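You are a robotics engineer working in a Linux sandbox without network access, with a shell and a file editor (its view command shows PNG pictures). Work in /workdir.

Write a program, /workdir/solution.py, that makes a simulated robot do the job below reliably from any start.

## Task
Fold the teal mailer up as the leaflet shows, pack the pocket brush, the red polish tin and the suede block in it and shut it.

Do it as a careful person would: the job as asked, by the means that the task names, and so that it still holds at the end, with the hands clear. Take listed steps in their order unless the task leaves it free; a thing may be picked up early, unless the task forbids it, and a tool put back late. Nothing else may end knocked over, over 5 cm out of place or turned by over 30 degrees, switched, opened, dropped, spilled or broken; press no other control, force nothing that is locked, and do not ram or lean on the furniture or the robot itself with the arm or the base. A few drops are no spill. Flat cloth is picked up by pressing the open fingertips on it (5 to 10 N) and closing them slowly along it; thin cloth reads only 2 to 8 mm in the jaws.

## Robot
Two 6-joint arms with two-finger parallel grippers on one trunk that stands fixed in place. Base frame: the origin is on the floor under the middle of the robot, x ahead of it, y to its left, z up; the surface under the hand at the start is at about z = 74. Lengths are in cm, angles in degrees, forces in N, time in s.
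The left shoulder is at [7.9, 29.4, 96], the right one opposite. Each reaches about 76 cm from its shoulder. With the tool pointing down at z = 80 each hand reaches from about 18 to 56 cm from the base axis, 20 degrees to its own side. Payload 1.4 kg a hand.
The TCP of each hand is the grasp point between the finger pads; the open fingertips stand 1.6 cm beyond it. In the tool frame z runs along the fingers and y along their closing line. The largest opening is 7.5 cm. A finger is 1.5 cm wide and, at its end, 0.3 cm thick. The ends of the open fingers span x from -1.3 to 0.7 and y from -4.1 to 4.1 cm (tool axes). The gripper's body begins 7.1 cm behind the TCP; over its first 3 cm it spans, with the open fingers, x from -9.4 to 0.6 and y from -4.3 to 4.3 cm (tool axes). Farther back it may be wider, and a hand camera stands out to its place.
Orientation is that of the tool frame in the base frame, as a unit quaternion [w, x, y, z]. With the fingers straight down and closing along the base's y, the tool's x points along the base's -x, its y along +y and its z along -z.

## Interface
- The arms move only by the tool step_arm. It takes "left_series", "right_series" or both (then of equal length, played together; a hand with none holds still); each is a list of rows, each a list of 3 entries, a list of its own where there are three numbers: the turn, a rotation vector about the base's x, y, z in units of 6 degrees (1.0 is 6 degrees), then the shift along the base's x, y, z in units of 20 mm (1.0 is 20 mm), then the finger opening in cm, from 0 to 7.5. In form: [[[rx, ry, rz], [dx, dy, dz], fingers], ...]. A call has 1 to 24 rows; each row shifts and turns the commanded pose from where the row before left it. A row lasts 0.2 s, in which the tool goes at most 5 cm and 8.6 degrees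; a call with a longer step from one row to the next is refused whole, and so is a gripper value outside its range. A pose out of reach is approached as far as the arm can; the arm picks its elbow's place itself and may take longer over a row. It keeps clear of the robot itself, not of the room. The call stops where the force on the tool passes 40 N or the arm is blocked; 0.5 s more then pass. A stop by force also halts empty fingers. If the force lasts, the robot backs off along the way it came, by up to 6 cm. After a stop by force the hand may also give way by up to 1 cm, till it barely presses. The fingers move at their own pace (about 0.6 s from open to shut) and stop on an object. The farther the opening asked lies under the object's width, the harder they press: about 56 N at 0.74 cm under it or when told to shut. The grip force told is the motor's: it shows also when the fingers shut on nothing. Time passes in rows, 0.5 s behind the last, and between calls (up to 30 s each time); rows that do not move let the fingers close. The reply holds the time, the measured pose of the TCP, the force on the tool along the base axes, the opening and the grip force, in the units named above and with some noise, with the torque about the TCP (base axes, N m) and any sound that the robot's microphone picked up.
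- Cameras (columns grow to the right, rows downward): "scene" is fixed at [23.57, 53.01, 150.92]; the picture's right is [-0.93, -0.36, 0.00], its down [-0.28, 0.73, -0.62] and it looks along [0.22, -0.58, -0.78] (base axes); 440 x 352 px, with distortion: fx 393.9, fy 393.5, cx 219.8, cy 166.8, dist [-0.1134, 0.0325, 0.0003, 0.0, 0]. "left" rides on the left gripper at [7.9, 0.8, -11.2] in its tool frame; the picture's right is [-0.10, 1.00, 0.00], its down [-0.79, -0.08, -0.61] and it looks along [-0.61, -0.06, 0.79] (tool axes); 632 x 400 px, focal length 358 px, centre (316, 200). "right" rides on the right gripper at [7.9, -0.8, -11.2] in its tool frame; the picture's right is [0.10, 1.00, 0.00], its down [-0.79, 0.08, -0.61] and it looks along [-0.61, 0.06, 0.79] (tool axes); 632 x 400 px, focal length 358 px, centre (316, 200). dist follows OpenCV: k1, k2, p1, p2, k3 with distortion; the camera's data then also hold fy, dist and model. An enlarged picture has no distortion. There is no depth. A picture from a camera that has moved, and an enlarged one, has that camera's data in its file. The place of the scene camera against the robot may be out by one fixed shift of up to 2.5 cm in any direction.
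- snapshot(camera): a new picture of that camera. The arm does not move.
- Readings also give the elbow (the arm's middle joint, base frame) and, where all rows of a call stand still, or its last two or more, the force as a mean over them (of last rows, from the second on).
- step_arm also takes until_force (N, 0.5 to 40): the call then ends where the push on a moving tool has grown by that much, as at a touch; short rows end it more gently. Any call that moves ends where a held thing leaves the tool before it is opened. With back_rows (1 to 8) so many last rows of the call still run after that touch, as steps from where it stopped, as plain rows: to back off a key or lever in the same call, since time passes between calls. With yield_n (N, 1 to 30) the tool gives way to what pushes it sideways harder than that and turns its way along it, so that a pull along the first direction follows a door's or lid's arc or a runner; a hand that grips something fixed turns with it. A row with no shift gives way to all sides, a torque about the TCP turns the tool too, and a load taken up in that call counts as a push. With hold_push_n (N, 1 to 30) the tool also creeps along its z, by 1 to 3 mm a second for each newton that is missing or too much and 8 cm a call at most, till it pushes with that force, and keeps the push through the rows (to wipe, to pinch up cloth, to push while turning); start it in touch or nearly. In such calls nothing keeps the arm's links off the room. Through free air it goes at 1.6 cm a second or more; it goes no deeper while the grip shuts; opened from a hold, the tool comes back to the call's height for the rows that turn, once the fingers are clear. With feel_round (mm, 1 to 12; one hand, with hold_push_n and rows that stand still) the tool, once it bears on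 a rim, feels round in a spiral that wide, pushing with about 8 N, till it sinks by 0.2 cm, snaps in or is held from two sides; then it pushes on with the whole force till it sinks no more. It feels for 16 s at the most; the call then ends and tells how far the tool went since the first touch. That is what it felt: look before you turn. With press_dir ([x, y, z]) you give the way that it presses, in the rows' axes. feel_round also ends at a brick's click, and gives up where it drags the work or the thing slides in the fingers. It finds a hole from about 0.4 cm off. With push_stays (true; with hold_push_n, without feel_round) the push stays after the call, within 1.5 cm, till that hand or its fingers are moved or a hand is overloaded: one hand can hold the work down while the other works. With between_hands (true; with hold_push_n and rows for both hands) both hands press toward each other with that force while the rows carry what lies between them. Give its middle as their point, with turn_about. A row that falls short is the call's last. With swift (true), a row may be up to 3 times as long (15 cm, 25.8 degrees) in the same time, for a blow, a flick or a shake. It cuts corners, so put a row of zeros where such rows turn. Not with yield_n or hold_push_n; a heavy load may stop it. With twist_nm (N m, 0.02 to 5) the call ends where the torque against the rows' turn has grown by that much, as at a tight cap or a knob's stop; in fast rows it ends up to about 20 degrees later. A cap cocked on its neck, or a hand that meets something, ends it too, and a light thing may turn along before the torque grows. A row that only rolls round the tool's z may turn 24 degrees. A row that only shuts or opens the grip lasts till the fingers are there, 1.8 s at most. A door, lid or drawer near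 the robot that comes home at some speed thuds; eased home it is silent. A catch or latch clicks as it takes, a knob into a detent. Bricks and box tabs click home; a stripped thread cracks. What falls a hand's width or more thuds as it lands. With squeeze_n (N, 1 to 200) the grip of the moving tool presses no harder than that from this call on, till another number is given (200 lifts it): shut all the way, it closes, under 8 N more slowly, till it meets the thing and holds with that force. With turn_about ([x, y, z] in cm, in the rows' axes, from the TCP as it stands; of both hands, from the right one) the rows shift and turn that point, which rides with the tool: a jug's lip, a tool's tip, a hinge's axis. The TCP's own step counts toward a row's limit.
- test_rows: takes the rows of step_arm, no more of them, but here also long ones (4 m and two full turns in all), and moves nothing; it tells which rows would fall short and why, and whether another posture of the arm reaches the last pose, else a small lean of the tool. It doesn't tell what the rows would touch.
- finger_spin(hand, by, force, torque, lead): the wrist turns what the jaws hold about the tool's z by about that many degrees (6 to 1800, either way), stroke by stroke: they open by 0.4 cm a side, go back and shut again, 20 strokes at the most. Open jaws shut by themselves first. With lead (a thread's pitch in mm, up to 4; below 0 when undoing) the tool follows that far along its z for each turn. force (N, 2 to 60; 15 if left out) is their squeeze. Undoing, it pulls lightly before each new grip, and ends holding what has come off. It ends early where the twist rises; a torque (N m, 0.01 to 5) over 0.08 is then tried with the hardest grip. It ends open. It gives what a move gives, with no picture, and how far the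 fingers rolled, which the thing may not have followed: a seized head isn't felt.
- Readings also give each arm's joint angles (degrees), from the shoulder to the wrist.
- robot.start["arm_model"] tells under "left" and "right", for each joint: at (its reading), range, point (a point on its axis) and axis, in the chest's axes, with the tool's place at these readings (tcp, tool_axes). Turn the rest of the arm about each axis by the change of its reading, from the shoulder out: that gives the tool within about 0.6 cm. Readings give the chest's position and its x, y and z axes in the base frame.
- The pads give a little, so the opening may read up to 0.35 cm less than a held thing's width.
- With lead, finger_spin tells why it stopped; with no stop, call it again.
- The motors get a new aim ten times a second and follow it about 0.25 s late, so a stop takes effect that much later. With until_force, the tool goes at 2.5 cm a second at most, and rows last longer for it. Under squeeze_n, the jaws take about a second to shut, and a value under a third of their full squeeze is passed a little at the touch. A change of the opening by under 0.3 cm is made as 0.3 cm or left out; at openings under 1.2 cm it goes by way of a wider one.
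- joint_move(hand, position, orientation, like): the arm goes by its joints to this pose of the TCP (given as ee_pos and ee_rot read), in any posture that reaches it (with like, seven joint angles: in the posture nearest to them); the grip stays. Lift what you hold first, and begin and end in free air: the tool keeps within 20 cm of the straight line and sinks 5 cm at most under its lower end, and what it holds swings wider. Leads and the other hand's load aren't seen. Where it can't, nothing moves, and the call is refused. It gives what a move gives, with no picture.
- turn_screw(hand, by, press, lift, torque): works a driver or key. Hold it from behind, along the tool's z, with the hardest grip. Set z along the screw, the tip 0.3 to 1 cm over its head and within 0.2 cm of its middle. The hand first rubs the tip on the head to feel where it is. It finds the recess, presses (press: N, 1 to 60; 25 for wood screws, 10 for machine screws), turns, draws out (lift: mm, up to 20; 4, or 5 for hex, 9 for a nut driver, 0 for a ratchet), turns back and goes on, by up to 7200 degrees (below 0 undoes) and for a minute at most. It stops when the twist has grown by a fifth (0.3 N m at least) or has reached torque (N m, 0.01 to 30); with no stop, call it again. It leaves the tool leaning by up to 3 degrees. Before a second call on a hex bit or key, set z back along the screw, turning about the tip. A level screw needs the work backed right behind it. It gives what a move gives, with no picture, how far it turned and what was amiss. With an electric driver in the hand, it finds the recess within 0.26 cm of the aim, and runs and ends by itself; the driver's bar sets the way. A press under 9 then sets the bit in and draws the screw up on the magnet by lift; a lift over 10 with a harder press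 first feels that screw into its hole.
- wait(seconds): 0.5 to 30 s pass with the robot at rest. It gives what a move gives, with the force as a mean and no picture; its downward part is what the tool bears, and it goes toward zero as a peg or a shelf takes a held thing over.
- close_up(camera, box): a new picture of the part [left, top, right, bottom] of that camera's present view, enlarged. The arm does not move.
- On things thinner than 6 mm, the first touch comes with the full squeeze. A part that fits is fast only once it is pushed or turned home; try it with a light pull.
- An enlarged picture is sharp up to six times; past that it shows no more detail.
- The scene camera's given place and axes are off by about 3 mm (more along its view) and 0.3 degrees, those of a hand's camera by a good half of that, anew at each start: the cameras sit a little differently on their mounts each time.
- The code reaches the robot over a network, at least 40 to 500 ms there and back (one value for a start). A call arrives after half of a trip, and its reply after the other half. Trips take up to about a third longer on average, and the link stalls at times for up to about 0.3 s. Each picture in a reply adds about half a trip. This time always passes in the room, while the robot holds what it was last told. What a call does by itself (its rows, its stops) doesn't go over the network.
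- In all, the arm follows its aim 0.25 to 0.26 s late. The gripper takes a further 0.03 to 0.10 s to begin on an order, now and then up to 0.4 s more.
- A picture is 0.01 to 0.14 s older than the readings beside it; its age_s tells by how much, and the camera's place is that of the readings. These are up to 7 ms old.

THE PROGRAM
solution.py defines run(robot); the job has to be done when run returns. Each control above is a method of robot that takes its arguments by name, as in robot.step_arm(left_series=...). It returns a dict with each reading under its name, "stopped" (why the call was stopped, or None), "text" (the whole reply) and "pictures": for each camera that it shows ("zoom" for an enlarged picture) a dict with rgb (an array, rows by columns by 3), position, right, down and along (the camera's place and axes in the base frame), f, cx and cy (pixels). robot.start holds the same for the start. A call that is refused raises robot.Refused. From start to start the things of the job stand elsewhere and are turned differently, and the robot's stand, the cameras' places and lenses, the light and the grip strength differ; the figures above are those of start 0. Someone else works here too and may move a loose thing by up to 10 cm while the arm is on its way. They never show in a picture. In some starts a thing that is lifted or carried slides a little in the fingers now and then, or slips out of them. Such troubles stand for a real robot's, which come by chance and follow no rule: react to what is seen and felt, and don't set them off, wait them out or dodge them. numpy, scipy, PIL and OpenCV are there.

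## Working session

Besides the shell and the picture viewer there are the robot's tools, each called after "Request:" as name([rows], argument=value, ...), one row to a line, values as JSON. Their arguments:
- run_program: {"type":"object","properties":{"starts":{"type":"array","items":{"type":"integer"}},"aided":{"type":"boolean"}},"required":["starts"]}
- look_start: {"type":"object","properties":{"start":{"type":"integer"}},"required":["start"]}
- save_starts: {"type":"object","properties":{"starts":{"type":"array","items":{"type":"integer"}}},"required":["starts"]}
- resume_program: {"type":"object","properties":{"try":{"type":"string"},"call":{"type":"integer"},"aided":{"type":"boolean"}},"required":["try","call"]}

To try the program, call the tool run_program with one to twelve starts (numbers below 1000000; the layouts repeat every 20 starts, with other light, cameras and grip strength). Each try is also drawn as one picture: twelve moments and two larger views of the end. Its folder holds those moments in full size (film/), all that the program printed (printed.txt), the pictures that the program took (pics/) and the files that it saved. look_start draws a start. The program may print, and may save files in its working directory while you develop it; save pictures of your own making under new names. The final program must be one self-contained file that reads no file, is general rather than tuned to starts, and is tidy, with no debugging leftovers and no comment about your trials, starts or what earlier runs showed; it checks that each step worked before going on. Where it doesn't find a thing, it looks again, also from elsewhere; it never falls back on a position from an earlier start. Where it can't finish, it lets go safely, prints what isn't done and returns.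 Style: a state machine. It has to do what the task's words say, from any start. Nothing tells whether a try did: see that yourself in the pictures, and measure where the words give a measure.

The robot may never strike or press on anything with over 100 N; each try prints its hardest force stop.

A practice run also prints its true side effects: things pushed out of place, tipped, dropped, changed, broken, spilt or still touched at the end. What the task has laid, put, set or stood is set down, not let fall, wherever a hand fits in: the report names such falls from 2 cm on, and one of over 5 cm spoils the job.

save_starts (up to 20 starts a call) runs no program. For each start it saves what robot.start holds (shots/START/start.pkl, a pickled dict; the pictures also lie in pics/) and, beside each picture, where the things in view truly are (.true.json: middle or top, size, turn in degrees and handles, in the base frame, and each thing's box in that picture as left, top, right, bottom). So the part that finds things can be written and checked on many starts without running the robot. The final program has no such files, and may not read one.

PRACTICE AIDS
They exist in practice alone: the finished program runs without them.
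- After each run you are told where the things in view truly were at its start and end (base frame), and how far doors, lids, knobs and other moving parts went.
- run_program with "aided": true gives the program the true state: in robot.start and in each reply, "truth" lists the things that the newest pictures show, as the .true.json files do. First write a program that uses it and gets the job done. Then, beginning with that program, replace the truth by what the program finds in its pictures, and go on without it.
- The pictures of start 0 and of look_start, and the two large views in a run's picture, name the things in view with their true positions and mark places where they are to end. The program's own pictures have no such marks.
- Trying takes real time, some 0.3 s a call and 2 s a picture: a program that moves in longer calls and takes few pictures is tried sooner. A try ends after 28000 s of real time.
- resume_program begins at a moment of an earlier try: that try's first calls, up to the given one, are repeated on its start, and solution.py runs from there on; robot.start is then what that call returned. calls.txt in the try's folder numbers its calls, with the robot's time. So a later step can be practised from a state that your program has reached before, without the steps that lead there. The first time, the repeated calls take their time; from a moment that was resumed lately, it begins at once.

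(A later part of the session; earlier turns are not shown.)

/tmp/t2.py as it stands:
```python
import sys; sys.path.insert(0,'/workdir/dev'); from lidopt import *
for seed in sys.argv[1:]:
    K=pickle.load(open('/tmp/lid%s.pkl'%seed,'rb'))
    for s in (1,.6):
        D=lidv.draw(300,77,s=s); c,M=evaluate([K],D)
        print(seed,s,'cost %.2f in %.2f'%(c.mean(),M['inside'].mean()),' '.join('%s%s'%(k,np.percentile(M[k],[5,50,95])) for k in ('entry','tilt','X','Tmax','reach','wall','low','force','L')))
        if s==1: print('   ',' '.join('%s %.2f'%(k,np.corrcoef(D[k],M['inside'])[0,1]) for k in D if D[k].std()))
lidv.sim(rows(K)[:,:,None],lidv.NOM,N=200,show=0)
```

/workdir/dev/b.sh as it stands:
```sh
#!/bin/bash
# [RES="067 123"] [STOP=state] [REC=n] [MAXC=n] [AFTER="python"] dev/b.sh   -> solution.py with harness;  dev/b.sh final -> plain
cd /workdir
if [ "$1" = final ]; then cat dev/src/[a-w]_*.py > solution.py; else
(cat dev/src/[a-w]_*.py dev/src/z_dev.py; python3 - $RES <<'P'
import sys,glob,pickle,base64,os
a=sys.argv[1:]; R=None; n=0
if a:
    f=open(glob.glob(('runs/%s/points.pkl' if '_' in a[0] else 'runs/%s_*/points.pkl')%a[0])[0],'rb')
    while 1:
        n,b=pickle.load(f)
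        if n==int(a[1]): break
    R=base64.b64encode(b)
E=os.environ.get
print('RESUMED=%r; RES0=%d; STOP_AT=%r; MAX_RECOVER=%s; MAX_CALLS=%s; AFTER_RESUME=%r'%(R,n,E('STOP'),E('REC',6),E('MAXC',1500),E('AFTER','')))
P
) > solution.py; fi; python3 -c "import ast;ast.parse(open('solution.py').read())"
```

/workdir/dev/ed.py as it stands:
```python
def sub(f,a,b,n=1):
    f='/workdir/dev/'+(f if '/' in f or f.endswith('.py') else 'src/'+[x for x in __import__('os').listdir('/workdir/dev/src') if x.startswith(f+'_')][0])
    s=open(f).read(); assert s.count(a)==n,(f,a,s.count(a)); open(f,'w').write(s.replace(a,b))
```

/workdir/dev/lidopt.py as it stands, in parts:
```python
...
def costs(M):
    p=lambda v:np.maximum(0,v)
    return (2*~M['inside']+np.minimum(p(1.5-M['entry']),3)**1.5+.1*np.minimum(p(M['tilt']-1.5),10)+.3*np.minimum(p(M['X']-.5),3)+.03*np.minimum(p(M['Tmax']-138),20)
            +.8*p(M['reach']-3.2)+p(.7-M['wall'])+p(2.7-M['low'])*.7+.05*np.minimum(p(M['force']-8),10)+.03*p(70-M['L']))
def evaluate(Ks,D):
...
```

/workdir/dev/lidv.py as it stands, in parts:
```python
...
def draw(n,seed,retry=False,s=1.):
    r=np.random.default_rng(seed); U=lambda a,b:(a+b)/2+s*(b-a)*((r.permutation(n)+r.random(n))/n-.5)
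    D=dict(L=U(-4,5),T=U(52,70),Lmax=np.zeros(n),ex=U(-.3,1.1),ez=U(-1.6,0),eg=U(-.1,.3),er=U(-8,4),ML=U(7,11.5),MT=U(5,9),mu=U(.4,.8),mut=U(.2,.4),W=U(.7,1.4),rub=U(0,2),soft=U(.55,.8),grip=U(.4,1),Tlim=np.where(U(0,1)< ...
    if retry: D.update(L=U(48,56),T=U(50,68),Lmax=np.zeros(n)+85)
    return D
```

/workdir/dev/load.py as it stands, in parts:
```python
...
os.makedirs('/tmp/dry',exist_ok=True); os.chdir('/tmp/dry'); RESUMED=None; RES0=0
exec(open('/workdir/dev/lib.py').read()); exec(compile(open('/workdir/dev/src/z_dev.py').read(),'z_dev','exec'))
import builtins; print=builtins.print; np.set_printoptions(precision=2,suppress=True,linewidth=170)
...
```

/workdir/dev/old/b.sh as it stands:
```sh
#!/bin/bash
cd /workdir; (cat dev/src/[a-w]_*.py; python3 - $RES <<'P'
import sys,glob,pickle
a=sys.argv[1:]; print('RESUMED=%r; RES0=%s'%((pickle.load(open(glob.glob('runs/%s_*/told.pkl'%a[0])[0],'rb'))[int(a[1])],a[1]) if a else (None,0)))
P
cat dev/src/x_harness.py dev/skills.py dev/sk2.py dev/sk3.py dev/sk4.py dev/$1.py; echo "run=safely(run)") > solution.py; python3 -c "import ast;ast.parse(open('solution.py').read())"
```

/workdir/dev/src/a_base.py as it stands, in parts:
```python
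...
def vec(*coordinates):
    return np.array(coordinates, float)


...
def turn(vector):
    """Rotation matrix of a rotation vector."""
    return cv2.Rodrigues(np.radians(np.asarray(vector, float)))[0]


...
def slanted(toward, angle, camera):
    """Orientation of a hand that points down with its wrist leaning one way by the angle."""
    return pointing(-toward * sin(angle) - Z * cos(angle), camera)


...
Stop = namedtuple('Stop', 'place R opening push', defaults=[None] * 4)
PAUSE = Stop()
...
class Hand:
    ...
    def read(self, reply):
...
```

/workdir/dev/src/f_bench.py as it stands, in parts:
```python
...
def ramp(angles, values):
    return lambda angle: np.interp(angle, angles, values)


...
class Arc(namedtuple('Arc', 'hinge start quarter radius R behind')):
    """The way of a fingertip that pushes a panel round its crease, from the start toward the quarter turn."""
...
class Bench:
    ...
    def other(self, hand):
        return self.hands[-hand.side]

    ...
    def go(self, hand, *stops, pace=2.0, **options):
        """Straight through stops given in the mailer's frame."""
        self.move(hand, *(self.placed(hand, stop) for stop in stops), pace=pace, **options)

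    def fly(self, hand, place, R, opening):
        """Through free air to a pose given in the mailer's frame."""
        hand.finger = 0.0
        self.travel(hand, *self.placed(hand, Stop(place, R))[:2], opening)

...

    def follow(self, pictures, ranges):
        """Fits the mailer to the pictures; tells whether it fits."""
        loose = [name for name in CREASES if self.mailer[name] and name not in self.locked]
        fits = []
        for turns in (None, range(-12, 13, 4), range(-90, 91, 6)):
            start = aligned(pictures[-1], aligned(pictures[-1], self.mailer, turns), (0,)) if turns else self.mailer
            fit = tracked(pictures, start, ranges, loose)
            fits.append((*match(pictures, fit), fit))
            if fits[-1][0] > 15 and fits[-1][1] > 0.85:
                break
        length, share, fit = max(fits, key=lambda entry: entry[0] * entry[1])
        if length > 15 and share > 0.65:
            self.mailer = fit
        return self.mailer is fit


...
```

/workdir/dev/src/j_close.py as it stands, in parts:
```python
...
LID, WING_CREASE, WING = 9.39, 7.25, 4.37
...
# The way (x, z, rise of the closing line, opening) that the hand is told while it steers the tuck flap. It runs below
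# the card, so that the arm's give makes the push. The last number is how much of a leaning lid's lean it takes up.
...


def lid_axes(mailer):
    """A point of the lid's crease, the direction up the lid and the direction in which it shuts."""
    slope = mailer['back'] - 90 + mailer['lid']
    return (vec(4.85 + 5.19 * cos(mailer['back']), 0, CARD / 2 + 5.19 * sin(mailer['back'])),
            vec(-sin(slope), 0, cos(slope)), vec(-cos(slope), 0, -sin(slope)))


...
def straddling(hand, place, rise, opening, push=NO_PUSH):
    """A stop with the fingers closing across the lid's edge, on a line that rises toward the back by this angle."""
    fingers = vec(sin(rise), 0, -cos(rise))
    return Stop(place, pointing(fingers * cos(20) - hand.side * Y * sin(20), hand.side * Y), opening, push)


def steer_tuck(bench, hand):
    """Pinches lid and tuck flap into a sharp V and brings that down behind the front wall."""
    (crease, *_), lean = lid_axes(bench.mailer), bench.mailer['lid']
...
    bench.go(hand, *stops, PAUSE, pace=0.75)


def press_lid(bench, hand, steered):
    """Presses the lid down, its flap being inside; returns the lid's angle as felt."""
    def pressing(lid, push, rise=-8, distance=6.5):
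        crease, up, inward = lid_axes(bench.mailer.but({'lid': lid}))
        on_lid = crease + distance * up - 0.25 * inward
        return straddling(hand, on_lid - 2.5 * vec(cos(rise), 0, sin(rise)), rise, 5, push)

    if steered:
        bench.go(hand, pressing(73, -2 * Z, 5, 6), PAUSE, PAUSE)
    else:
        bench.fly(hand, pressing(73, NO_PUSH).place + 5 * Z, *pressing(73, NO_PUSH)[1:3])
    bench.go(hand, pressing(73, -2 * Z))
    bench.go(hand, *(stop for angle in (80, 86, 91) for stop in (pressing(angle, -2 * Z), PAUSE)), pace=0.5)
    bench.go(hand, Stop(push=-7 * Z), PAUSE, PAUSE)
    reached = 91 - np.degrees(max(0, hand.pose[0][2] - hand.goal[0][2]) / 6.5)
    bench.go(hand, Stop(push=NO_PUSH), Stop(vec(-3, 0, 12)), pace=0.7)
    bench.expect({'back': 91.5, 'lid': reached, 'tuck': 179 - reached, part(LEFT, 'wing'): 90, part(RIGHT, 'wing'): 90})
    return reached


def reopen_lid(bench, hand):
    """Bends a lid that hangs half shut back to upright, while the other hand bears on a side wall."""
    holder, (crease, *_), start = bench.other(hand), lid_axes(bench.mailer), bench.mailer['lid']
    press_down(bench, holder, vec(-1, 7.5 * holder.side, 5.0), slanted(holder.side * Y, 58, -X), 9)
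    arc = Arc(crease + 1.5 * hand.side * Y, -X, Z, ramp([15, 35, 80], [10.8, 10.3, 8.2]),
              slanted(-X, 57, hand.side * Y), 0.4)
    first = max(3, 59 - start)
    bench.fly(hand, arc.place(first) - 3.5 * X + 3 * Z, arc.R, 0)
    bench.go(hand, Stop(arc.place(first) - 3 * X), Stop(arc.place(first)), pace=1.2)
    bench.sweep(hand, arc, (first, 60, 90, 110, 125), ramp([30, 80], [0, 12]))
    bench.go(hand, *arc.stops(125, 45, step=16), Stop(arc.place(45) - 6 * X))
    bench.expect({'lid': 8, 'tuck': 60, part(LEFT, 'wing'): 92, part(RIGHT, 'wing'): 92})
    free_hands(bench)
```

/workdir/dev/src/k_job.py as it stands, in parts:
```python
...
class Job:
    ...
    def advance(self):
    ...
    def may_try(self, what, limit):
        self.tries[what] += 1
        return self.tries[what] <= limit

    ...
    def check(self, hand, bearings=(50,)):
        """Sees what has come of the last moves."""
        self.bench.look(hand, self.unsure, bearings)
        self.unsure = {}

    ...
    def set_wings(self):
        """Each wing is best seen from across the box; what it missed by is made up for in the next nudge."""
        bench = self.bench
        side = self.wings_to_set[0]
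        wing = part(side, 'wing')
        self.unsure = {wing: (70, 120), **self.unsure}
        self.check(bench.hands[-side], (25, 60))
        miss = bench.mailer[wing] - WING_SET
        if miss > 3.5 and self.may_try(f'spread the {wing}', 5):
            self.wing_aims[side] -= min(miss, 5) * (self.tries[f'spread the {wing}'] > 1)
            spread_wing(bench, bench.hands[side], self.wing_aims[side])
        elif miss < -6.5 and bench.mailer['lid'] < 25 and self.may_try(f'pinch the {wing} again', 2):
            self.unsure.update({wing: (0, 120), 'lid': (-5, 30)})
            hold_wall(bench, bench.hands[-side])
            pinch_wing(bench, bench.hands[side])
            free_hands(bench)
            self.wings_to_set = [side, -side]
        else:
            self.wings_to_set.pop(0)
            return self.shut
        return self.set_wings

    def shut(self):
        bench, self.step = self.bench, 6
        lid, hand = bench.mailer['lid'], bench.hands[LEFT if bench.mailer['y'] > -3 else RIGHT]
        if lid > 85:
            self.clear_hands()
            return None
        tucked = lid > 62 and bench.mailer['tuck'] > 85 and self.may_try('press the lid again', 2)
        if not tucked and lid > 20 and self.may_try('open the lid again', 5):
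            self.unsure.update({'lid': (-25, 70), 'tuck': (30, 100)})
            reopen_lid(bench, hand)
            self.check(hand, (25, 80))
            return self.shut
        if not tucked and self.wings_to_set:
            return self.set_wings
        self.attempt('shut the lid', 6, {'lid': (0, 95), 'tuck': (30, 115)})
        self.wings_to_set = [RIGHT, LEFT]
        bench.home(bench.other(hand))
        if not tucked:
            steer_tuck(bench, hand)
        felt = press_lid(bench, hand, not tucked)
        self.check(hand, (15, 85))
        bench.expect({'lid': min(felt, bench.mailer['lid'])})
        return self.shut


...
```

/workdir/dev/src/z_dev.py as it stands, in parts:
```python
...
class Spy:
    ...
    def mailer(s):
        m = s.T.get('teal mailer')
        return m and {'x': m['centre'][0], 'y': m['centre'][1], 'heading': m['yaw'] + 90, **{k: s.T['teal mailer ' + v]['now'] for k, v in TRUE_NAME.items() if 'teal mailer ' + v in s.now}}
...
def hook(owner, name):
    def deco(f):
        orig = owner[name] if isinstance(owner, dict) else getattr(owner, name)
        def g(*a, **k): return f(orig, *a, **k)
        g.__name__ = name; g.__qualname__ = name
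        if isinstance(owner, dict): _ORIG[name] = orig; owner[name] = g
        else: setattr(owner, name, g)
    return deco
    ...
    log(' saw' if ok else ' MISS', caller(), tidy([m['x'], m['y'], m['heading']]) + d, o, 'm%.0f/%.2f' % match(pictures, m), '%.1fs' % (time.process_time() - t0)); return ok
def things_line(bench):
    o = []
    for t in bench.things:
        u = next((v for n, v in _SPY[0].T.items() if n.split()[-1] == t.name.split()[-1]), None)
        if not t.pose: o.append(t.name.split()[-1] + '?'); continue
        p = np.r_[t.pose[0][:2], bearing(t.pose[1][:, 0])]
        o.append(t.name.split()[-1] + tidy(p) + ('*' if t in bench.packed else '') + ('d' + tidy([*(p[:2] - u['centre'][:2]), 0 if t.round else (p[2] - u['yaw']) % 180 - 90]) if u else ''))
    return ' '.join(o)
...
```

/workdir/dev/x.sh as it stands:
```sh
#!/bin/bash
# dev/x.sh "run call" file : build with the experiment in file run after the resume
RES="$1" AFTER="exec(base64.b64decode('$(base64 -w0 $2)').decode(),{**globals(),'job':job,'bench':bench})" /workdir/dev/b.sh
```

```bash
cd /workdir; cat > /tmp/e.py <<'E'
exec(open('/workdir/dev/ed.py').read())
import re
p='/workdir/dev/src/j_close.py'; s=open(p).read()
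a=s.index('STEERING = '); b=s.index('\n\n\ndef lid_axes')
s=s[:a]+'''STEERING = ((4.2, 17.4, 5, 3.5, 1), (3.5, 15.5, 5, 4.1, 1), (2.3, 13.9, 6, 3.4, 0.8), (0.5, 12.3, 9, 2.2, 0.5),
            (-1.0, 10.7, 16, 2.2, 0.2), (-2.5, 9.2, 28, 2.2, 0), (-4.0, 7.2, 41, 1.8, 0))'''+s[b:]
a=s.index('    def way(shift'); b=s.index('\n\n\ndef press_lid')
s=s[:a]+'''    (crease, *_), lean = lid_axes(bench.mailer), bench.mailer['lid']
    stops = [straddling(hand, crease + turn(-share * lean * Y) @ (vec(x, 0, z) - crease), rise + share * lean / 2, gap)
             for x, z, rise, gap, share in STEERING]
    bench.fly(hand, stops[0].place + 3.5 * Z, stops[0].R, stops[0].opening)
    bench.go(hand, *stops, PAUSE, pace=0.75)'''+s[b:]
s=s.replace("WING_SET = 95  # a wing that leans in this much passes both the side wall and the things in the box","WING_SET = 92.5  # a wing that leans in this much passes the side wall, the things in the box and the tuck flap")
open(p,'w').write(s)
p='/workdir/dev/src/f_bench.py'; s=open(p).read()
a=s.index('    def aim_by_eye'); b=s.index('    def follow'); open(p,'w').write(s[:a]+s[b:])
p='/workdir/dev/src/z_dev.py'; s=open(p).read()
a=s.index("@hook(Bench, 'aim_by_eye')"); b=s.index('def things_line'); open(p,'w').write(s[:a]+s[b:])
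sub('k','miss < -9','miss < -6.5')
E
python3 /tmp/e.py; grep -n "WING_ROOM" dev/src/*.py; cat dev/load.py; cat dev/show.py; sed -n '/^def agreement/,/^def tracked/p' dev/src/d_sight.py
```

```text
dev/src/i_pack.py:205:FINGER_ROOM, WIDEST, WING_ROOM = 0.6, 6.8, 7.0
dev/src/i_pack.py:247:            if side_reach(bench, thing) < WING_ROOM and -4.5 < depths.min() and depths.max() < 5.3:
dev/src/k_job.py:240:            if side_reach(bench, thing) > WING_ROOM:
import os,sys
os.makedirs('/tmp/dry',exist_ok=True); os.chdir('/tmp/dry'); RESUMED=None; RES0=0
exec(open('/workdir/dev/lib.py').read()); exec(compile(open('/workdir/dev/src/z_dev.py').read(),'z_dev','exec'))
import builtins; print=builtins.print; np.set_printoptions(precision=2,suppress=True,linewidth=170)
for _k,_v in _ORIG.items(): _G[_k]=_v
def rundir(r): return sorted(glob.glob('/workdir/runs/%s*'%r))[0]
def stream(r,name):
    f=open(rundir(r)+'/'+name,'rb')
    while 1:
        try: yield pickle.load(f)
        except EOFError: return
def jobs(r):
    for n,b in stream(r,'points.pkl'): yield n,loads(b)
def job_at(r,k): return next(loads(b) for n,b in stream(r,'points.pkl') if n==k)
def resumed(r): return int(next(stream(r,'points.pkl'))[0]>0 and not glob.glob(rundir(r)+'/pics/000_*'))
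def pic(r,t):
    n,cam,q,gap,arm=t; p=Picture.__new__(Picture); p.n=n; p.camera,p.q,p.gap,p.other_arm=cam,q,gap,arm
    p.rgb=cv2.imread(sorted((f for f in glob.glob(rundir(r)+'/pics/*.png') if '/000_' not in f),key=lambda f:int(os.path.basename(f).split('_')[0]))[n+resumed(r)])[...,::-1].copy(); p.develop(); return p
OFFS={}
def seen(r):
    for b in stream(r,'seen.pkl'): yield loads(b)
def shot(r,n,job,gap=7.5):
    import json
    f=glob.glob(rundir(r)+'/pics/%03d_*.png'%n)[0]; s=json.load(open(f[:-4]+'.json')); s['rgb']=cv2.imread(f)[...,::-1].copy()
    for k in ('position','right','down','along'): s[k]=np.array(s[k])
    b=job.bench; h=b.hands[1 if 'left' in f else -1]; o=b.other(h)
    return Picture(b.cameras[h],s,gap,arm_balls(o,o.q,o.gap))
def draw(p,pts,col=(0,0,255),im=None):
    im=p.rgb[...,::-1].copy() if im is None else im; cv2.polylines(im,[np.int32(hull(p.pixels(pts)))],True,col,1); return im
exec(open('/workdir/dev/load.py').read())
r=sys.argv[1]; ns=[int(a) for a in sys.argv[2].split(',')]; raw=len(sys.argv)>3; ims=[]; had=set()
for s in seen(r):
    _,n,ps,before,ranges,locked,after,t=s
    if n in ns:
        for t_ in ps:
            if t_[0] in had: continue
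            had.add(t_[0]); p=pic(r,t_); m=Mailer(after)
            ims+= [p.rgb.copy()]*raw+[overlay(p,m,str(n))]
sheet(ims[:8],2,1 if len(ims)<=4 else .75)
def agreement(picture, mailer):
    """How well the mailer explains the picture, in square centimetres."""
    per_cm = picture.camera.focal / 2 / np.linalg.norm(mailer.place - picture.eye)
    covered = (silhouette(picture, mailer, picture.evidence.shape, 0.5) * picture.evidence).sum() / per_cm ** 2
    edges = Edges(picture, mailer, 3)
    return covered + 0.6 * EDGE_SPACING * ((np.minimum(edges.strength / 0.12, 1) - 0.4) * edges.in_view).sum()


def tracked(pictures, mailer, ranges, loose):
```

```bash
cd /workdir; dev/b.sh; python3 dev/show.py 098 575
```

```text
Traceback (most recent call last):
  File "/workdir/dev/show.py", line 8, in <module>
    had.add(t_[0]); p=pic(r,t_); m=Mailer(after)
                      ~~~^^^^^^
  File "<string>", line 18, in pic
  File "<string>", line 15, in resumed
StopIteration
```

```bash
cd /workdir; sed -i "s|^def resumed(r): .*|def resumed(r): return int(not glob.glob(rundir(r)+'/pics/000_*'))|" dev/load.py; ls runs/098_start46/pics runs/092_start46/pics | grep -v json | head -8; python3 dev/show.py 098 575 raw
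```

```text
runs/092_start46/pics:
000_left.png
000_right.png
000_scene.png
002_left.png
003_right.png
005_left.png
006_right.png
```

View /workdir/view/a.png

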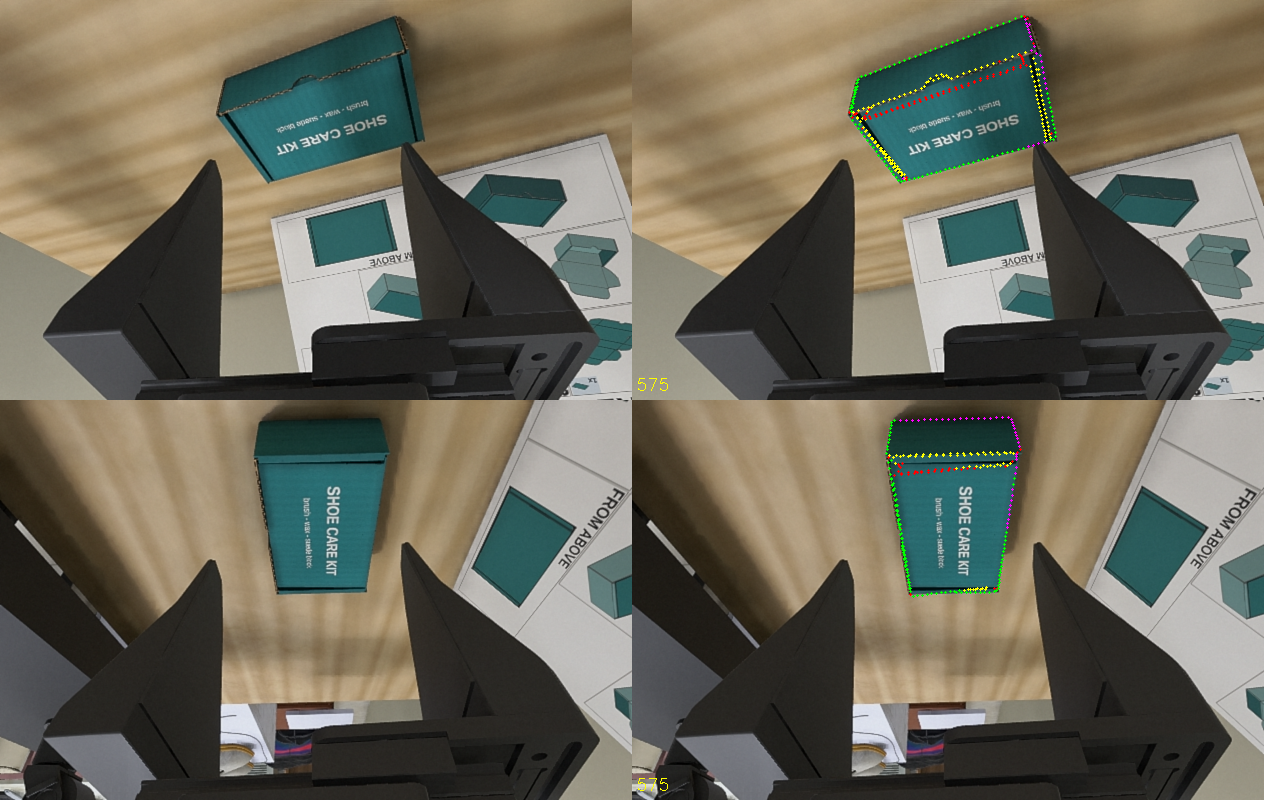

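```bash
cd /workdir; for r in runs/092_*; do echo $r $(grep -E "saw shut" $r/log.txt | tail -1 | cut -c1-110); done; grep -h "heard" runs/092_start4[678]/log.txt runs/100*/log.txt runs/098*/log.txt | cut -c1-140; grep -n -B3 -A3 "press_lid:12\|shut_lid:3[0-9]" runs/092_start47/trace.txt | cut -c1-120 | tail -12; sed -n '200,262p' dev/src/i_pack.py
```

```text
runs/092_start35 632 saw shut:12/check [43 0.6 -2.8] d[0.5 0.1 0.2] L=89(92) T=88(88) RT=90(94) m104/0.94 0.4s
runs/092_start37 559 saw shut:12/check [43.2 0.1 359.9] d[0.5 0.3 -0.1] L=88(91) T=86(88) LW=90(95) m114/0.87 0.5s
runs/092_start38
runs/092_start39 531 saw shut:12/check [42.6 -0.5 356.4] d[0.5 0.2 0.4] L=89(91) T=86(88) RT=90(95) m118/0.89 0.4s
runs/092_start42 530 saw shut:12/check [56 -1.3 344.1] d[0.4 -0.5 0.1] L=44(46) T=67(68) RW=91(99) m72/0.81 1.5s
runs/092_start43
runs/092_start46 569 saw shut:12/check [42.1 0.5 359.2] d[-0.1 0.7 1.2] L=89(91) T=88(88) m104/0.87 0.5s
runs/092_start47 559 saw shut:12/check [43.6 -0.2 -3.1] d[-0.2 -0.2 -0.1] L=88(91) T=90(88) RT=90(97) m108/0.97 0.4s
runs/092_start48 532 saw shut:12/check [43.6 0.1 -0.2] d[-0.2 0 -0.2] L=89(91) T=88(88) LT=90(94) RT=90(94) m110/0.96 0.4s
runs/092_start50 558 saw shut:12/check [43.3 -0.2 -2.8] d[0.1 -0.7 -0.8] L=89(89) T=88(91) LT=90(95) LI=90(84) RT=90(96) m107/
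runs/092_start51 547 saw shut:12/check [43.2 0 363.5] d[-1.6 0.8 0.5] L=88(91) T=86(88) m112/0.88 0.4s
runs/092_start52
345 NOTE {'heard': 'click'}
375 NOTE {'heard': 'click'}
302 NOTE {'heard': 'click'}
332 NOTE {'heard': 'click'}
298 NOTE {'heard': 'click'}
340 NOTE {'heard': 'click'}
550-547   shut_lid:25/fly |l e[0 0.1 0 ] F[0 -1 -1] g3.8 | 
551-548   shut_lid:26 |l e[0 0 0.1] F[0 0 1] g3.8 | T=75
552-549   shut_lid:28 |l e[-1 0.6 -1.7] F[-1 1 -1] g3.1 | M[44.3 0.1 0.1 -2 0 ] B=92 L=78 T=118 brush[45.1 4.7 75.2 -3 0
553:550   shut_lid:31 |l e[-0.7 0.5 -1 ] F[1 0 -4] g3.4 | L=80 T=113
554:551   shut_lid:32 |l e[0.3 0.5 -0.5] F[-2 0 1] g5.0 | M[44 0 0.1 -3 0 ] L=76 T=100 brush[44.8 4.7 75.2 -5 0 ] tin[45
555:552   shut_lid:35 |l e[0.4 0.5 -0.5] F[-1 0 2] g5.0 | M[43.8 0 0.1 -3 0 ] block[43.4 -4.7 75.1 -1 0 ]
556:553   shut_lid:36 |l e[0.4 0.3 0.1] F[-1 -1 -5] g5.0 | L=91 T=88
557:554   shut_lid:37 |l e[0.4 0.3 0 ] F[-1 -1 -9] g5.0 | 
558:555   shut_lid:39 |l e[0 0.2 -0.1] F[0 0 1] g5.0 | 
559-556   shut:12/check |l e[0.2 0.1 0 ] F[0 -1 -2] g7.5 | 
560-558   shut:12/check |l e[0 0.2 -0.2] F[-1 0 2] g7.5 | 
561-559  saw shut:12/check [43.6 -0.2 -3.1] d[-0.2 -0.2 -0.1] L=88(91) T=90(88) RT=90(97) m108/0.97 0.4s

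# ---------------------------------------------------------------- packing

# Where the things lie in the box, side by side, so that wings and tuck flap find room along the walls.
SLOTS = {'pocket brush': 4.7, 'red polish tin': -0.1, 'suede block': -4.6}
FINGER_ROOM, WIDEST, WING_ROOM = 0.6, 6.8, 7.0
COMING_DOWN, STAYING = 0.5, 1.1  # toward the back wall, which lines a long thing up


def side_reach(bench, thing):
    """How far from the middle of the box the thing reaches toward a side wall."""
    return abs(bench.mailer.own(thing.points())[:, 1]).max()


def views_into_box(bench):
    """A picture from each side; each hand's calibration is shifted so that both see the box at one place."""
    pictures, places = [], []
    for hand in bench.hands.values():
        bench.home(bench.other(hand))
        for picture in itertools.islice(bench.views(hand, bench.mailer.at(2 * Z), 31, (70, 40), (0, 10, 20)), 1):
            if bench.follow([picture], {}):
                pictures.append(picture)
                places.append(bench.mailer.place)
    if not pictures or np.linalg.norm(places[0] - places[-1]) > 1.8:
        raise Setback('the box has been moved')
    for picture, place in zip(pictures, places):
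        picture.camera.hand.errors[6:9] += np.mean(places, axis=0) - place
        picture.develop()
    bench.follow(pictures, {})
    return pictures


def inspect_box(bench):
    """Notes which things lie well in the box, and returns the pictures; what lies under another thing stays noted."""
    pictures = views_into_box(bench)
    bench.packed = [thing for thing in bench.packed if any(
        np.linalg.norm(other.pose[0] - thing.pose[0] - 1.8 * Z) < 1.6 for other in bench.things if other.pose)]
    for thing in bench.things:
        if thing in bench.packed or not thing.pose or np.linalg.norm(thing.pose[0] - bench.mailer.place) > 20:
            continue
        judges = [thing.judge(picture, bench.mailer, bench.mailer.at(Z)) for picture in pictures]
        guesses = [thing.lying(*bench.mailer.at(vec(a, b, 0))[:2], bench.mailer['heading'] + angle, CARD)
                   for a in (-2, 0.4, 2.8) for b in np.arange(-6, 6.1, 1.2) for angle in range(0, 180, 30)]
        guess = max([thing.pose] + guesses, key=lambda pose: sum(judge(pose) for judge in judges))
        score, pose = thing.fitted(judges, guess, (X, Y), Z)
        if score > 0.3 * len(judges):
            thing.pose, depths = pose, bench.mailer.own(thing.points(pose))[:, 0]
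            if side_reach(bench, thing) < WING_ROOM and -4.5 < depths.min() and depths.max() < 5.3:
                bench.packed.append(thing)
    return pictures


def slot(bench, thing):
    """Where in the box the thing comes down and where it stays: beside the others if there is room, else on them."""
    wanted, half = SLOTS[thing.name], thing.size[1] / 2
    spans = [bench.mailer.own(other.points())[:, 1] for other in bench.packed]
    free = [(b, min([2.0] + [max(span.min() - b, b - span.max()) - half for span in spans]))
            for b in np.arange(half - WIDEST, WIDEST - half + 0.01, 0.1)]
    free = [(b, room) for b, room in free if room > FINGER_ROOM]
    if not free:
        base = max(bench.packed, key=lambda other: other.size[1])
        on_top = vec(COMING_DOWN, np.clip(bench.mailer.own(base.pose[0])[1], -3.5, 3.5), CARD + base.size[2])
        return on_top, on_top
```

```bash
cd /workdir; cat > /tmp/e.py <<'E'
exec(open('/workdir/dev/ed.py').read())
sub('k',"{'lid': (0, 95), 'tuck': (30, 115)}","{'lid': (0, 95), 'tuck': (30, 100)}")
sub('k',"if lid > 85:","if lid > 83:")
sub('k',"tucked = lid > 62 and bench.mailer['tuck'] > 85 and self.may_try('press the lid again', 2)","tucked = is_tucked(bench.mailer) and self.may_try('press the lid again', 2)")
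sub('j','''def reopen_lid(bench, hand):''','''def is_tucked(mailer):
    return mailer['lid'] > 62 and mailer['tuck'] > 85


def reopen_lid(bench, hand):''')
sub('j','''    holder, (crease, *_), start = bench.other(hand), lid_axes(bench.mailer), bench.mailer['lid']
''','''    holder, (crease, *_) = bench.other(hand), lid_axes(bench.mailer)
    if is_tucked(bench.mailer):
        first, radius = 11, ramp([15, 35, 80], [7.8, 7.3, 7.5])
    else:
        first, radius = max(3, 59 - bench.mailer['lid']), ramp([15, 35, 80], [10.8, 10.3, 8.2])
''')
sub('j','''    arc = Arc(crease + 1.5 * hand.side * Y, -X, Z, ramp([15, 35, 80], [10.8, 10.3, 8.2]),
              slanted(-X, 57, hand.side * Y), 0.4)
    first = max(3, 59 - start)
''','''    arc = Arc(crease + 1.5 * hand.side * Y, -X, Z, radius, slanted(-X, 57, hand.side * Y), 0.4)
''')
E
python3 /tmp/e.py; grep STATE runs/096_start42/log.txt | tail -8; RES="096_start42 642" dev/b.sh
```

```text
674 STATE shut t=1396 
690 STATE shut t=1430 
706 STATE shut t=1463 
706 STATE set_wings t=1463 
710 STATE shut t=1469 
710 STATE set_wings t=1469 
715 STATE shut t=1477 
728 STATE shut t=1508 
```

Request:
resume_program(try="096_start42", call=642, aided=true)

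```text
start 42: the program ran to its end; ended at 1569 s after 112 calls; force stops 0; side effects: none; picture: runs/101_start42/film.png
truly, at the start (base frame, cm): teal mailer middle [27.7, 1.3, 74.1], turned -120.0 degrees; pocket brush middle [59.6, 28.2, 75.0], turned -168.0 degrees; teal mailer inside top [28.0, 1.1, 74.2], turned -120.0 degrees; red polish tin middle [56.0, -24.0, 74.9], turned 126.0 degrees; suede block middle [38.0, -26.0, 74.9], turned -173.0 degrees; teal mailer right back ear middle [29.0, -11.0, 74.1], turned to 0.0 degrees (shut 90.0, open 0.0); teal mailer left outer wall middle [33.0, 10.5, 74.1], turned to -0.0 degrees (shut 90.0, open 0.0); teal mailer left wall top middle [34.4, 13.0, 74.1], turned to -0.0 degrees (shut 90.0, open 0.0); teal mailer right lid wing middle [36.0, -14.1, 74.1], turned to 0.0 degrees (shut 90.0, open 0.0); teal mailer left front ear middle [26.3, 13.5, 74.1], turned to -0.0 degrees (shut 90.0, open 0.0); teal mailer left inner wall middle [35.8, 15.4, 74.1], turned to -0.0 degrees (shut 90.0, open 0.0); teal mailer left back ear middle [38.9, 6.2, 74.1], turned to 0.0 degrees (shut 90.0, open 0.0); teal mailer right outer wall middle [22.3, -8.0, 74.1], turned to -0.0 degrees (shut 90.0, open 0.0); teal mailer right wall top middle [20.9, -10.5, 74.1], turned to -0.0 degrees (shut 90.0, open 0.0); teal mailer back wall middle [34.1, -2.5, 74.1], turned to -0.0 degrees (shut 90.0, open 0.0); teal mailer right inner wall middle [19.5, -12.8, 74.1], turned to -0.0 degrees (shut 90.0, open 0.0)
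truly, at the end (base frame, cm): teal mailer right wall top middle [41.7, -9.6, 79.3], turned to 96.2 degrees (shut 90.0, open 0.0); teal mailer right outer wall middle [41.7, -9.8, 76.7], turned to 89.5 degrees (shut 90.0, open 0.0); teal mailer right lid wing middle [41.6, -9.0, 77.2], turned to 88.8 degrees (shut 90.0, open 0.0); teal mailer right inner wall middle [41.6, -9.3, 76.7], turned to 83.0 degrees (shut 90.0, open 0.0); teal mailer left wall top middle [39.9, 6.1, 79.3], turned to 92.1 degrees (shut 90.0, open 0.0); teal mailer left outer wall middle [39.9, 6.3, 76.7], turned to 89.5 degrees (shut 90.0, open 0.0); teal mailer left inner wall middle [39.9, 5.8, 76.8], turned to 87.1 degrees (shut 90.0, open 0.0); teal mailer left lid wing middle [39.9, 5.4, 77.2], turned to 91.5 degrees (shut 90.0, open 0.0); teal mailer front wall middle [35.9, -2.3, 76.7], turned to 89.5 degrees (shut 90.0, open 0.0); teal mailer tuck flap middle [36.1, -2.3, 76.7], turned to 88.8 degrees (shut 90.0, open 0.0); teal mailer lid middle [40.8, -1.8, 79.2], turned to 90.8 degrees (shut 90.0, open 0.0); teal mailer back wall middle [45.6, -1.2, 76.7], turned to 91.0 degrees (shut 90.0, open 0.0)
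truly, parts that move: teal mailer right back ear turns from 90 (shut) to 0 (open) degrees: 0 at the start, -46.4 to 170.8 on the way, 89.4 at the end; teal mailer left outer wall turns from 90 (shut) to 0 (open) degrees: -0 at the start, -0 to 90.5 on the way, 89.5 at the end; teal mailer left wall top turns from 90 (shut) to 0 (open) degrees: -0 at the start, -0.1 to 102.9 on the way, 92.1 at the end; teal mailer right lid wing turns from 90 (shut) to 0 (open) degrees: 0 at the start, 0 to 172 on the way, 88.8 at the end; teal mailer left front ear turns from 90 (shut) to 0 (open) degrees: -0 at the start, -0 to 169.3 on the way, 89.4 at the end; teal mailer left inner wall turns from 90 (shut) to 0 (open) degrees: -0 at the start, -0 to 106.9 on the way, 87.1 at the end; teal mailer left back ear turns from 90 (shut) to 0 (open) degrees: 0 at the start, -46.3 to 172 on the way, 89.4 at the end; teal mailer right outer wall turns from 90 (shut) to 0 (open) degrees: -0 at the start, -0 to 90.5 on the way, 89.5 at the end
```

```bash
cd /workdir; sed 's/brush.*//' runs/101_*/trace.txt | grep -E "=|STATE|SET|DONE" | cut -c1-140 | head -60
```

```text
642 STATE shut t=1329 
643   press_down:3/fly |r e[-0.2 0.1 -0.1] F[0 1 -0] g0.0 | M[43.1 -0.2 0.1 3 0 ] L=75 T=101 LO=90 LT=92 LW=102 RO=90 RT=95 RI=84 RFE=89 RBE
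644   press_down:5 |r e[-0.2 0.1 0.1] F[0 0 -1] g0.0 | F=89 B=91
646   reopen_lid:9/fly |l e[-0.3 0.1 -0.7] F[0 1 0] g0.0 | LFE=89 RW=99
647   reopen_lid:10 |l e[-0.2 0.1 -0.7] F[1 0 -1] g0.0 | L=51 T=96
648   reopen_lid:11/sweep |l e[0.1 0.1 -0.4] F[0 1 -0] g0.0 | L=14 T=87
649   reopen_lid:11/sweep |l e[0.2 0.1 -0.4] F[1 1 -1] g0.0 | B=89 L=-3 T=75
650   reopen_lid:11/sweep |l e[0 -0.1 -0.6] F[1 1 -2] g0.0 | L=-16
651   reopen_lid:11/sweep |l e[0 -0.1 -0.5] F[2 0 -2] g0.0 | L=-32
652   reopen_lid:12 |l e[-0.1 -0.1 -0.5] F[-2 1 1] g0.0 | L=-5
653   lift_off:1/back_off |r e[-0.1 0.1 -0.2] F[-1 -3 1] g0.0 | LI=87
655   shut:10/check |l e[-0.2 -0.1 -0.5] F[-2 2 10] g7.5 | LBE=89
658  saw shut:10/check [43.4 -0.3 362.6] d[0.3 -0.2 0.6] L=-8(-5) T=73(74) m126/0.86 0.4s
658 STATE shut t=1361 
658 STATE set_wings t=1361 
662  saw set_wings:6/check [43.4 -0.4 361.8] d[0.3 -0.3 -0.2] RW=99(99) m118/0.91 0.2s
666   spread_wing:7 |r e[-0.1 0.1 -0.3] F[-1 0 1] g0.0 | RW=92
667 STATE set_wings t=1380 
672  saw set_wings:6/check [43.4 -0.4 361.9] d[0.3 -0.3 -0.1] RW=92(92) m122/0.93 0.2s
672 STATE shut t=1390 
672 STATE set_wings t=1390 
677  saw set_wings:6/check [43.4 -0.7 362.2] d[0.3 -0.6 0.2] LW=102(102) RT=90(96) RI=90(83) m136/0.97 0.2s
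681   spread_wing:7 |l e[0 0.1 -0.7] F[-3 1 2] g0.0 | LW=92
682 STATE set_wings t=1412 
687  saw set_wings:6/check [43.4 -0.7 362.2] d[0.3 -0.6 0.2] LW=91(92) RT=90(96) RI=90(83) m138/0.98 0.2s
687 STATE shut t=1422 
691   steer_tuck:6 |l e[0.6 -0.3 0.1] F[-3 1 2] g1.8 | M[42.1 -0.9 0.1 5 0 ] B=92 L=67 T=146 
692   press_lid:8 |l e[-0.3 0 -0.8] F[-1 2 3] g5.1 | L=83 T=96
694   press_lid:12 |l e[0.2 -0.1 0.2] F[0 -1 -5] g5.1 | L=92 T=88
696   press_lid:15 |l e[-0.2 0 -0.9] F[0 1 5] g5.1 | L=80 T=98
700  saw shut:20/check [42.4 -1.2 364 ] d[0.2 -0.3 0 ] L=78(80) T=99(98) RT=90(96) m108/0.93 0.4s
700 STATE shut t=1454 
703   press_down:6 |r e[-0.2 0 0.1] F[0 1 -10] g0.0 | L=78 RW=98
705   reopen_lid:10 |l e[-0.2 0.1 -0.7] F[1 0 -1] g0.0 | L=52 T=105
706   reopen_lid:11/sweep |l e[0.1 0 -0.3] F[0 1 -0] g0.0 | L=12 T=91
707   reopen_lid:11/sweep |l e[0.3 0.2 -0.4] F[0 1 -1] g0.0 | B=89 L=-4 T=78
708   reopen_lid:11/sweep |l e[0.1 0.1 -0.8] F[0 1 -1] g0.0 | L=-18
709   reopen_lid:11/sweep |l e[0.1 0.1 -0.9] F[1 0 -1] g0.0 | L=-34
710   reopen_lid:12 |l e[0.1 0 -0.6] F[-4 2 2] g0.0 | L=-5
716  saw shut:10/check [42.5 -0.9 364.5] d[0.3 -0.2 0.5] L=-8(-5) T=75(77) m104/0.86 0.4s
716 STATE shut t=1487 
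716 STATE set_wings t=1487 
720  saw set_wings:6/check [42.4 -1 363.7] d[0.2 -0.3 -0.3] RW=98(98) m112/0.91 0.2s
724   spread_wing:7 |r e[-0.2 0 -0.3] F[-2 0 2] g0.0 | RW=87
725 STATE set_wings t=1507 
730  saw set_wings:6/check [42.4 -1 363.8] d[0.2 -0.3 -0.2] RW=87(87) m116/0.94 0.2s
730 STATE shut t=1517 
730 STATE set_wings t=1517 
735  saw set_wings:6/check [42.4 -1.4 364.1] d[0.2 -0.7 0.1] LW=91(92) RT=90(96) RI=90(83) m142/1.00 0.2s
735 STATE shut t=1525 
739   steer_tuck:6 |l e[0.5 -0.4 0.1] F[-4 2 2] g1.8 | M[40.7 -1.8 0.1 7 0 ] B=91 L=66 T=149 
740   press_lid:8 |l e[-0.3 -0.1 -0.8] F[-1 2 3] g5.1 | L=82 T=96 RW=89
742   press_lid:12 |l e[0.2 -0.2 0.3] F[0 -1 -7] g5.1 | L=92 T=88
748  saw shut:20/check [41 -2.1 366.3] d[0.2 -0.3 0.3] L=88(91) T=101(89) RT=90(96) m107/0.90 0.4s
748 STATE shut t=1558 
754 DONE t=1568 {'X': 41, 'Y': -2, 'H': 6, 'LO': 90, 'LT': 92, 'LI': 87, 'LFE': 89, 'LW': 92, 'RO': 90, 'RT': 96, 'RI': 83, 'RFE': 89, 'RBE'
```

```bash
cd /workdir; python3 - <<'E'
s=open('dev/lidopt.py').read()
s=s.replace(".03*np.minimum(p(M['Tmax']-138),20)",".07*np.minimum(p(M['Tmax']-122),30)").replace("p(1.5-M['entry'])","p(1.3-M['entry'])").replace("(2*~M['inside']","(3*~M['inside']").replace("p(2.7-M['low'])*.7","p(2.4-M['low'])*.5")
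open('dev/lidopt.py','w').write(s)
s=open('dev/lidv.py').read()
s=s.replace("U(0,1)<.25","U(0,1)<.1").replace("ez=U(-1.6,0)","ez=U(-1.6,-.1)")
open('dev/lidv.py','w').write(s)
E
(OMP_NUM_THREADS=1 timeout 550 python3 dev/lidopt.py 23 50 > /tmp/o1 & OMP_NUM_THREADS=1 timeout 550 python3 dev/lidopt.py 24 50 > /tmp/o2; wait); tail -8 /tmp/o1; tail -8 /tmp/o2; python3 /tmp/t2.py 23 24 | awk 'NR<7 || NR%3==1'
```

```text
49 0.54 0.53 in 1.00
[[ 4.7 17.5  3.4  3.8]
 [ 3.6 15.7  3.1  4. ]
 [ 2.1 14.1  4.7  3.6]
 [ 0.3 12.4  8.9  2.3]
 [-1.4 10.8 16.5  2.6]
 [-2.7  9.4 28.9  2.7]
 [-3.9  7.4 43.4  2.3]]
49 0.64 0.64 in 0.96
[[ 4.7 17.7  5.3  3.5]
 [ 3.7 15.9  3.2  4. ]
 [ 2.2 14.2  3.2  3.4]
 [ 0.6 12.7  6.6  2.2]
 [-1.  11.3 14.2  2.4]
 [-2.7  9.6 27.8  2.6]
 [-4.   7.6 43.2  2.2]]
23 1 cost 0.54 in 0.99 entry[0.5 1.5 2.5] tilt[0.2 0.4 1. ] X[0.  0.2 0.6] Tmax[108.8 121.2 133.2] reach[2.7 3.  3.5] wall[1.3 1.9 2.5] low[1.1 2.6 4. ] force[3.6 4.5 6.6] L[68.8 77.6 86.7]
    L -0.01 T -0.03 ex -0.11 ez -0.15 eg -0.12 er -0.04 ML -0.08 MT 0.00 mu 0.11 mut -0.04 W 0.00 rub -0.12 soft -0.05 grip 0.04 Tlim -0.03
23 0.6 cost 0.24 in 1.00 entry[0.9 1.6 2.2] tilt[0.3 0.3 0.7] X[0.  0.2 0.5] Tmax[114.3 121.9 129.4] reach[2.8 3.  3.3] wall[1.6 1.9 2.2] low[1.7 2.6 3.4] force[3.8 4.3 5.3] L[72.5 77.5 83. ]
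24 1 cost 0.56 in 0.99 entry[0.4 1.4 2.4] tilt[0.3 0.4 1.2] X[0.  0.2 0.6] Tmax[107.2 120.3 132.8] reach[2.5 2.9 3.4] wall[1.4 2.  2.5] low[1.1 2.6 4. ] force[3.6 4.5 6.2] L[69.2 77.9 86.9]
    L 0.03 T 0.01 ex -0.07 ez -0.17 eg -0.08 er -0.01 ML -0.04 MT -0.05 mu 0.12 mut 0.02 W -0.04 rub -0.13 soft -0.05 grip 0.03 Tlim -0.04
24 0.6 cost 0.24 in 1.00 entry[0.8 1.5 2.1] tilt[0.3 0.3 0.8] X[0.  0.2 0.4] Tmax[112.6 120.7 128.5] reach[2.6 2.8 3.1] wall[1.7 2.  2.3] low[1.7 2.6 3.4] force[3.8 4.3 5. ] L[73.  77.8 83.4]
0 L0 T66 X0.0 tilt0 pose[5.1 19.4] e[0.0 0.0] F[0.0 0.0] g3.5
3 L0 T66 X0.0 tilt0 pose[5.1 16.9] e[0.0 0.0] F[0.0 0.0] g3.5
6 L2 T78 X0.0 tilt-0 pose[4.2 15.4] e[0.1 0.3] F[0.1 -1.7] g4.0
9 L8 T103 X-0.0 tilt-0 pose[2.9 13.9] e[0.2 0.5] F[-0.1 -2.6] g3.4
12 L17 T118 X-0.0 tilt-0 pose[1.5 12.7] e[0.5 0.8] F[-0.0 -3.8] g2.2
15 L32 T119 X0.0 tilt-0 pose[-0.2 11.3] e[0.5 0.8] F[0.3 -3.5] g2.5
18 L48 T118 X-0.0 tilt0 pose[-1.8 9.6] e[0.5 0.8] F[-0.1 -2.5] g2.5
21 L65 T122 X-0.3 tilt0 pose[-2.9 7.6] e[0.7 0.9] F[-1.1 -1.8] g2.2
24 L71 T101 X-0.3 tilt-0 pose[-3.0 6.3] e[0.1 0.2] F[0.6 -2.9] g5.0
```

```bash
cd /workdir; cat > /tmp/e.py <<'E'
exec(open('/workdir/dev/ed.py').read())
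p='/workdir/dev/src/j_close.py'; s=open(p).read()
a=s.index('STEERING = '); b=s.index('\n\n\ndef lid_axes')
s=s[:a]+'''STEERING = ((4.6, 17.5, 4, 3.7, 1), (3.6, 15.7, 4, 4.0, 1), (2.1, 14.1, 5, 3.6, 0.8), (0.4, 12.4, 9, 2.25, 0.5),
            (-1.3, 10.9, 16, 2.6, 0.2), (-2.7, 9.4, 29, 2.6, 0), (-3.9, 7.3, 43, 2.25, 0))'''+s[b:]
open(p,'w').write(s)
sub('j','''    bench.go(hand, Stop(push=-7 * Z), PAUSE, PAUSE)
''','''    bench.go(hand, Stop(push=-7 * Z), PAUSE, PAUSE)
    bench.robot.wait(seconds=12 if steered else 30)  # a crease that is held loses some of its spring
''')
E
python3 /tmp/e.py; cat > /tmp/a2.py <<'E'
job.tries['press the lid again']=0
job.advance(); bench.robot.wait(seconds=30); job.check(bench.hands[1]); job.state=None
E
dev/x.sh "101_start42 700" /tmp/a2.py
```

```text
(no output)
```

Request:
resume_program(try="101_start42", call=700, aided=true)

```text
start 42: the program ran to its end; ended at 1536 s after 13 calls; force stops 0; side effects: none; picture: runs/102_start42/film.png
truly, at the start (base frame, cm): teal mailer middle [27.7, 1.3, 74.1], turned -120.0 degrees; pocket brush middle [59.6, 28.2, 75.0], turned -168.0 degrees; teal mailer inside top [28.0, 1.1, 74.2], turned -120.0 degrees; red polish tin middle [56.0, -24.0, 74.9], turned 126.0 degrees; suede block middle [38.0, -26.0, 74.9], turned -173.0 degrees; teal mailer right back ear middle [29.0, -11.0, 74.1], turned to 0.0 degrees (shut 90.0, open 0.0); teal mailer left outer wall middle [33.0, 10.5, 74.1], turned to -0.0 degrees (shut 90.0, open 0.0); teal mailer left wall top middle [34.4, 13.0, 74.1], turned to -0.0 degrees (shut 90.0, open 0.0); teal mailer right lid wing middle [36.0, -14.1, 74.1], turned to 0.0 degrees (shut 90.0, open 0.0); teal mailer left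 front ear middle [26.3, 13.5, 74.1], turned to -0.0 degrees (shut 90.0, open 0.0); teal mailer left inner wall middle [35.8, 15.4, 74.1], turned to -0.0 degrees (shut 90.0, open 0.0); teal mailer left back ear middle [38.9, 6.2, 74.1], turned to 0.0 degrees (shut 90.0, open 0.0); teal mailer right outer wall middle [22.3, -8.0, 74.1], turned to -0.0 degrees (shut 90.0, open 0.0); teal mailer right wall top middle [20.9, -10.5, 74.1], turned to -0.0 degrees (shut 90.0, open 0.0); teal mailer back wall middle [34.1, -2.5, 74.1], turned to -0.0 degrees (shut 90.0, open 0.0); teal mailer right inner wall middle [19.5, -12.8, 74.1], turned to -0.0 degrees (shut 90.0, open 0.0)
truly, at the end (base frame, cm): teal mailer left wall top middle [41.6, 6.9, 79.3], turned to 92.1 degrees (shut 90.0, open 0.0); teal mailer left lid wing middle [41.6, 6.2, 77.3], turned to 91.5 degrees (shut 90.0, open 0.0); teal mailer left outer wall middle [41.6, 7.1, 76.7], turned to 89.5 degrees (shut 90.0, open 0.0); teal mailer left inner wall middle [41.6, 6.6, 76.8], turned to 87.0 degrees (shut 90.0, open 0.0); teal mailer lid middle [42.2, -0.9, 79.2], turned to 90.3 degrees (shut 90.0, open 0.0); teal mailer tuck flap middle [37.5, -1.3, 76.8], turned to 89.3 degrees (shut 90.0, open 0.0); teal mailer front wall middle [37.3, -1.3, 76.7], turned to 89.4 degrees (shut 90.0, open 0.0); teal mailer back wall middle [47.0, -0.6, 76.7], turned to 91.0 degrees (shut 90.0, open 0.0); teal mailer right wall top middle [42.8, -8.8, 79.3], turned to 96.1 degrees (shut 90.0, open 0.0); teal mailer right lid wing middle [42.7, -8.1, 77.3], turned to 92.0 degrees (shut 90.0, open 0.0); teal mailer right inner wall middle [42.8, -8.5, 76.7], turned to 83.1 degrees (shut 90.0, open 0.0); teal mailer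 right outer wall middle [42.8, -9.0, 76.7], turned to 89.5 degrees (shut 90.0, open 0.0); leaflet middle [72.9, -12.0, 87.3], turned -90.0 degrees
truly, parts that move: teal mailer right back ear turns from 90 (shut) to 0 (open) degrees: 0 at the start, 0 to 0 on the way, 0 at the end; teal mailer left outer wall turns from 90 (shut) to 0 (open) degrees: -0 at the start, -0 to 89.5 on the way, 89.5 at the end; teal mailer left wall top turns from 90 (shut) to 0 (open) degrees: -0 at the start, -0 to 92.2 on the way, 92.1 at the end; teal mailer right lid wing turns from 90 (shut) to 0 (open) degrees: 0 at the start, 0 to 98.7 on the way, 92 at the end; teal mailer left front ear turns from 90 (shut) to 0 (open) degrees: -0 at the start, -0 to -0 on the way, -0 at the end; teal mailer left inner wall turns from 90 (shut) to 0 (open) degrees: -0 at the start, -0 to 87 on the way, 87 at the end; teal mailer left back ear turns from 90 (shut) to 0 (open) degrees: 0 at the start, 0 to 0 on the way, 0 at the end; teal mailer right outer wall turns from 90 (shut) to 0 (open) degrees: -0 at the start, -0 to 90.3 on the way, 89.5 at the end
```

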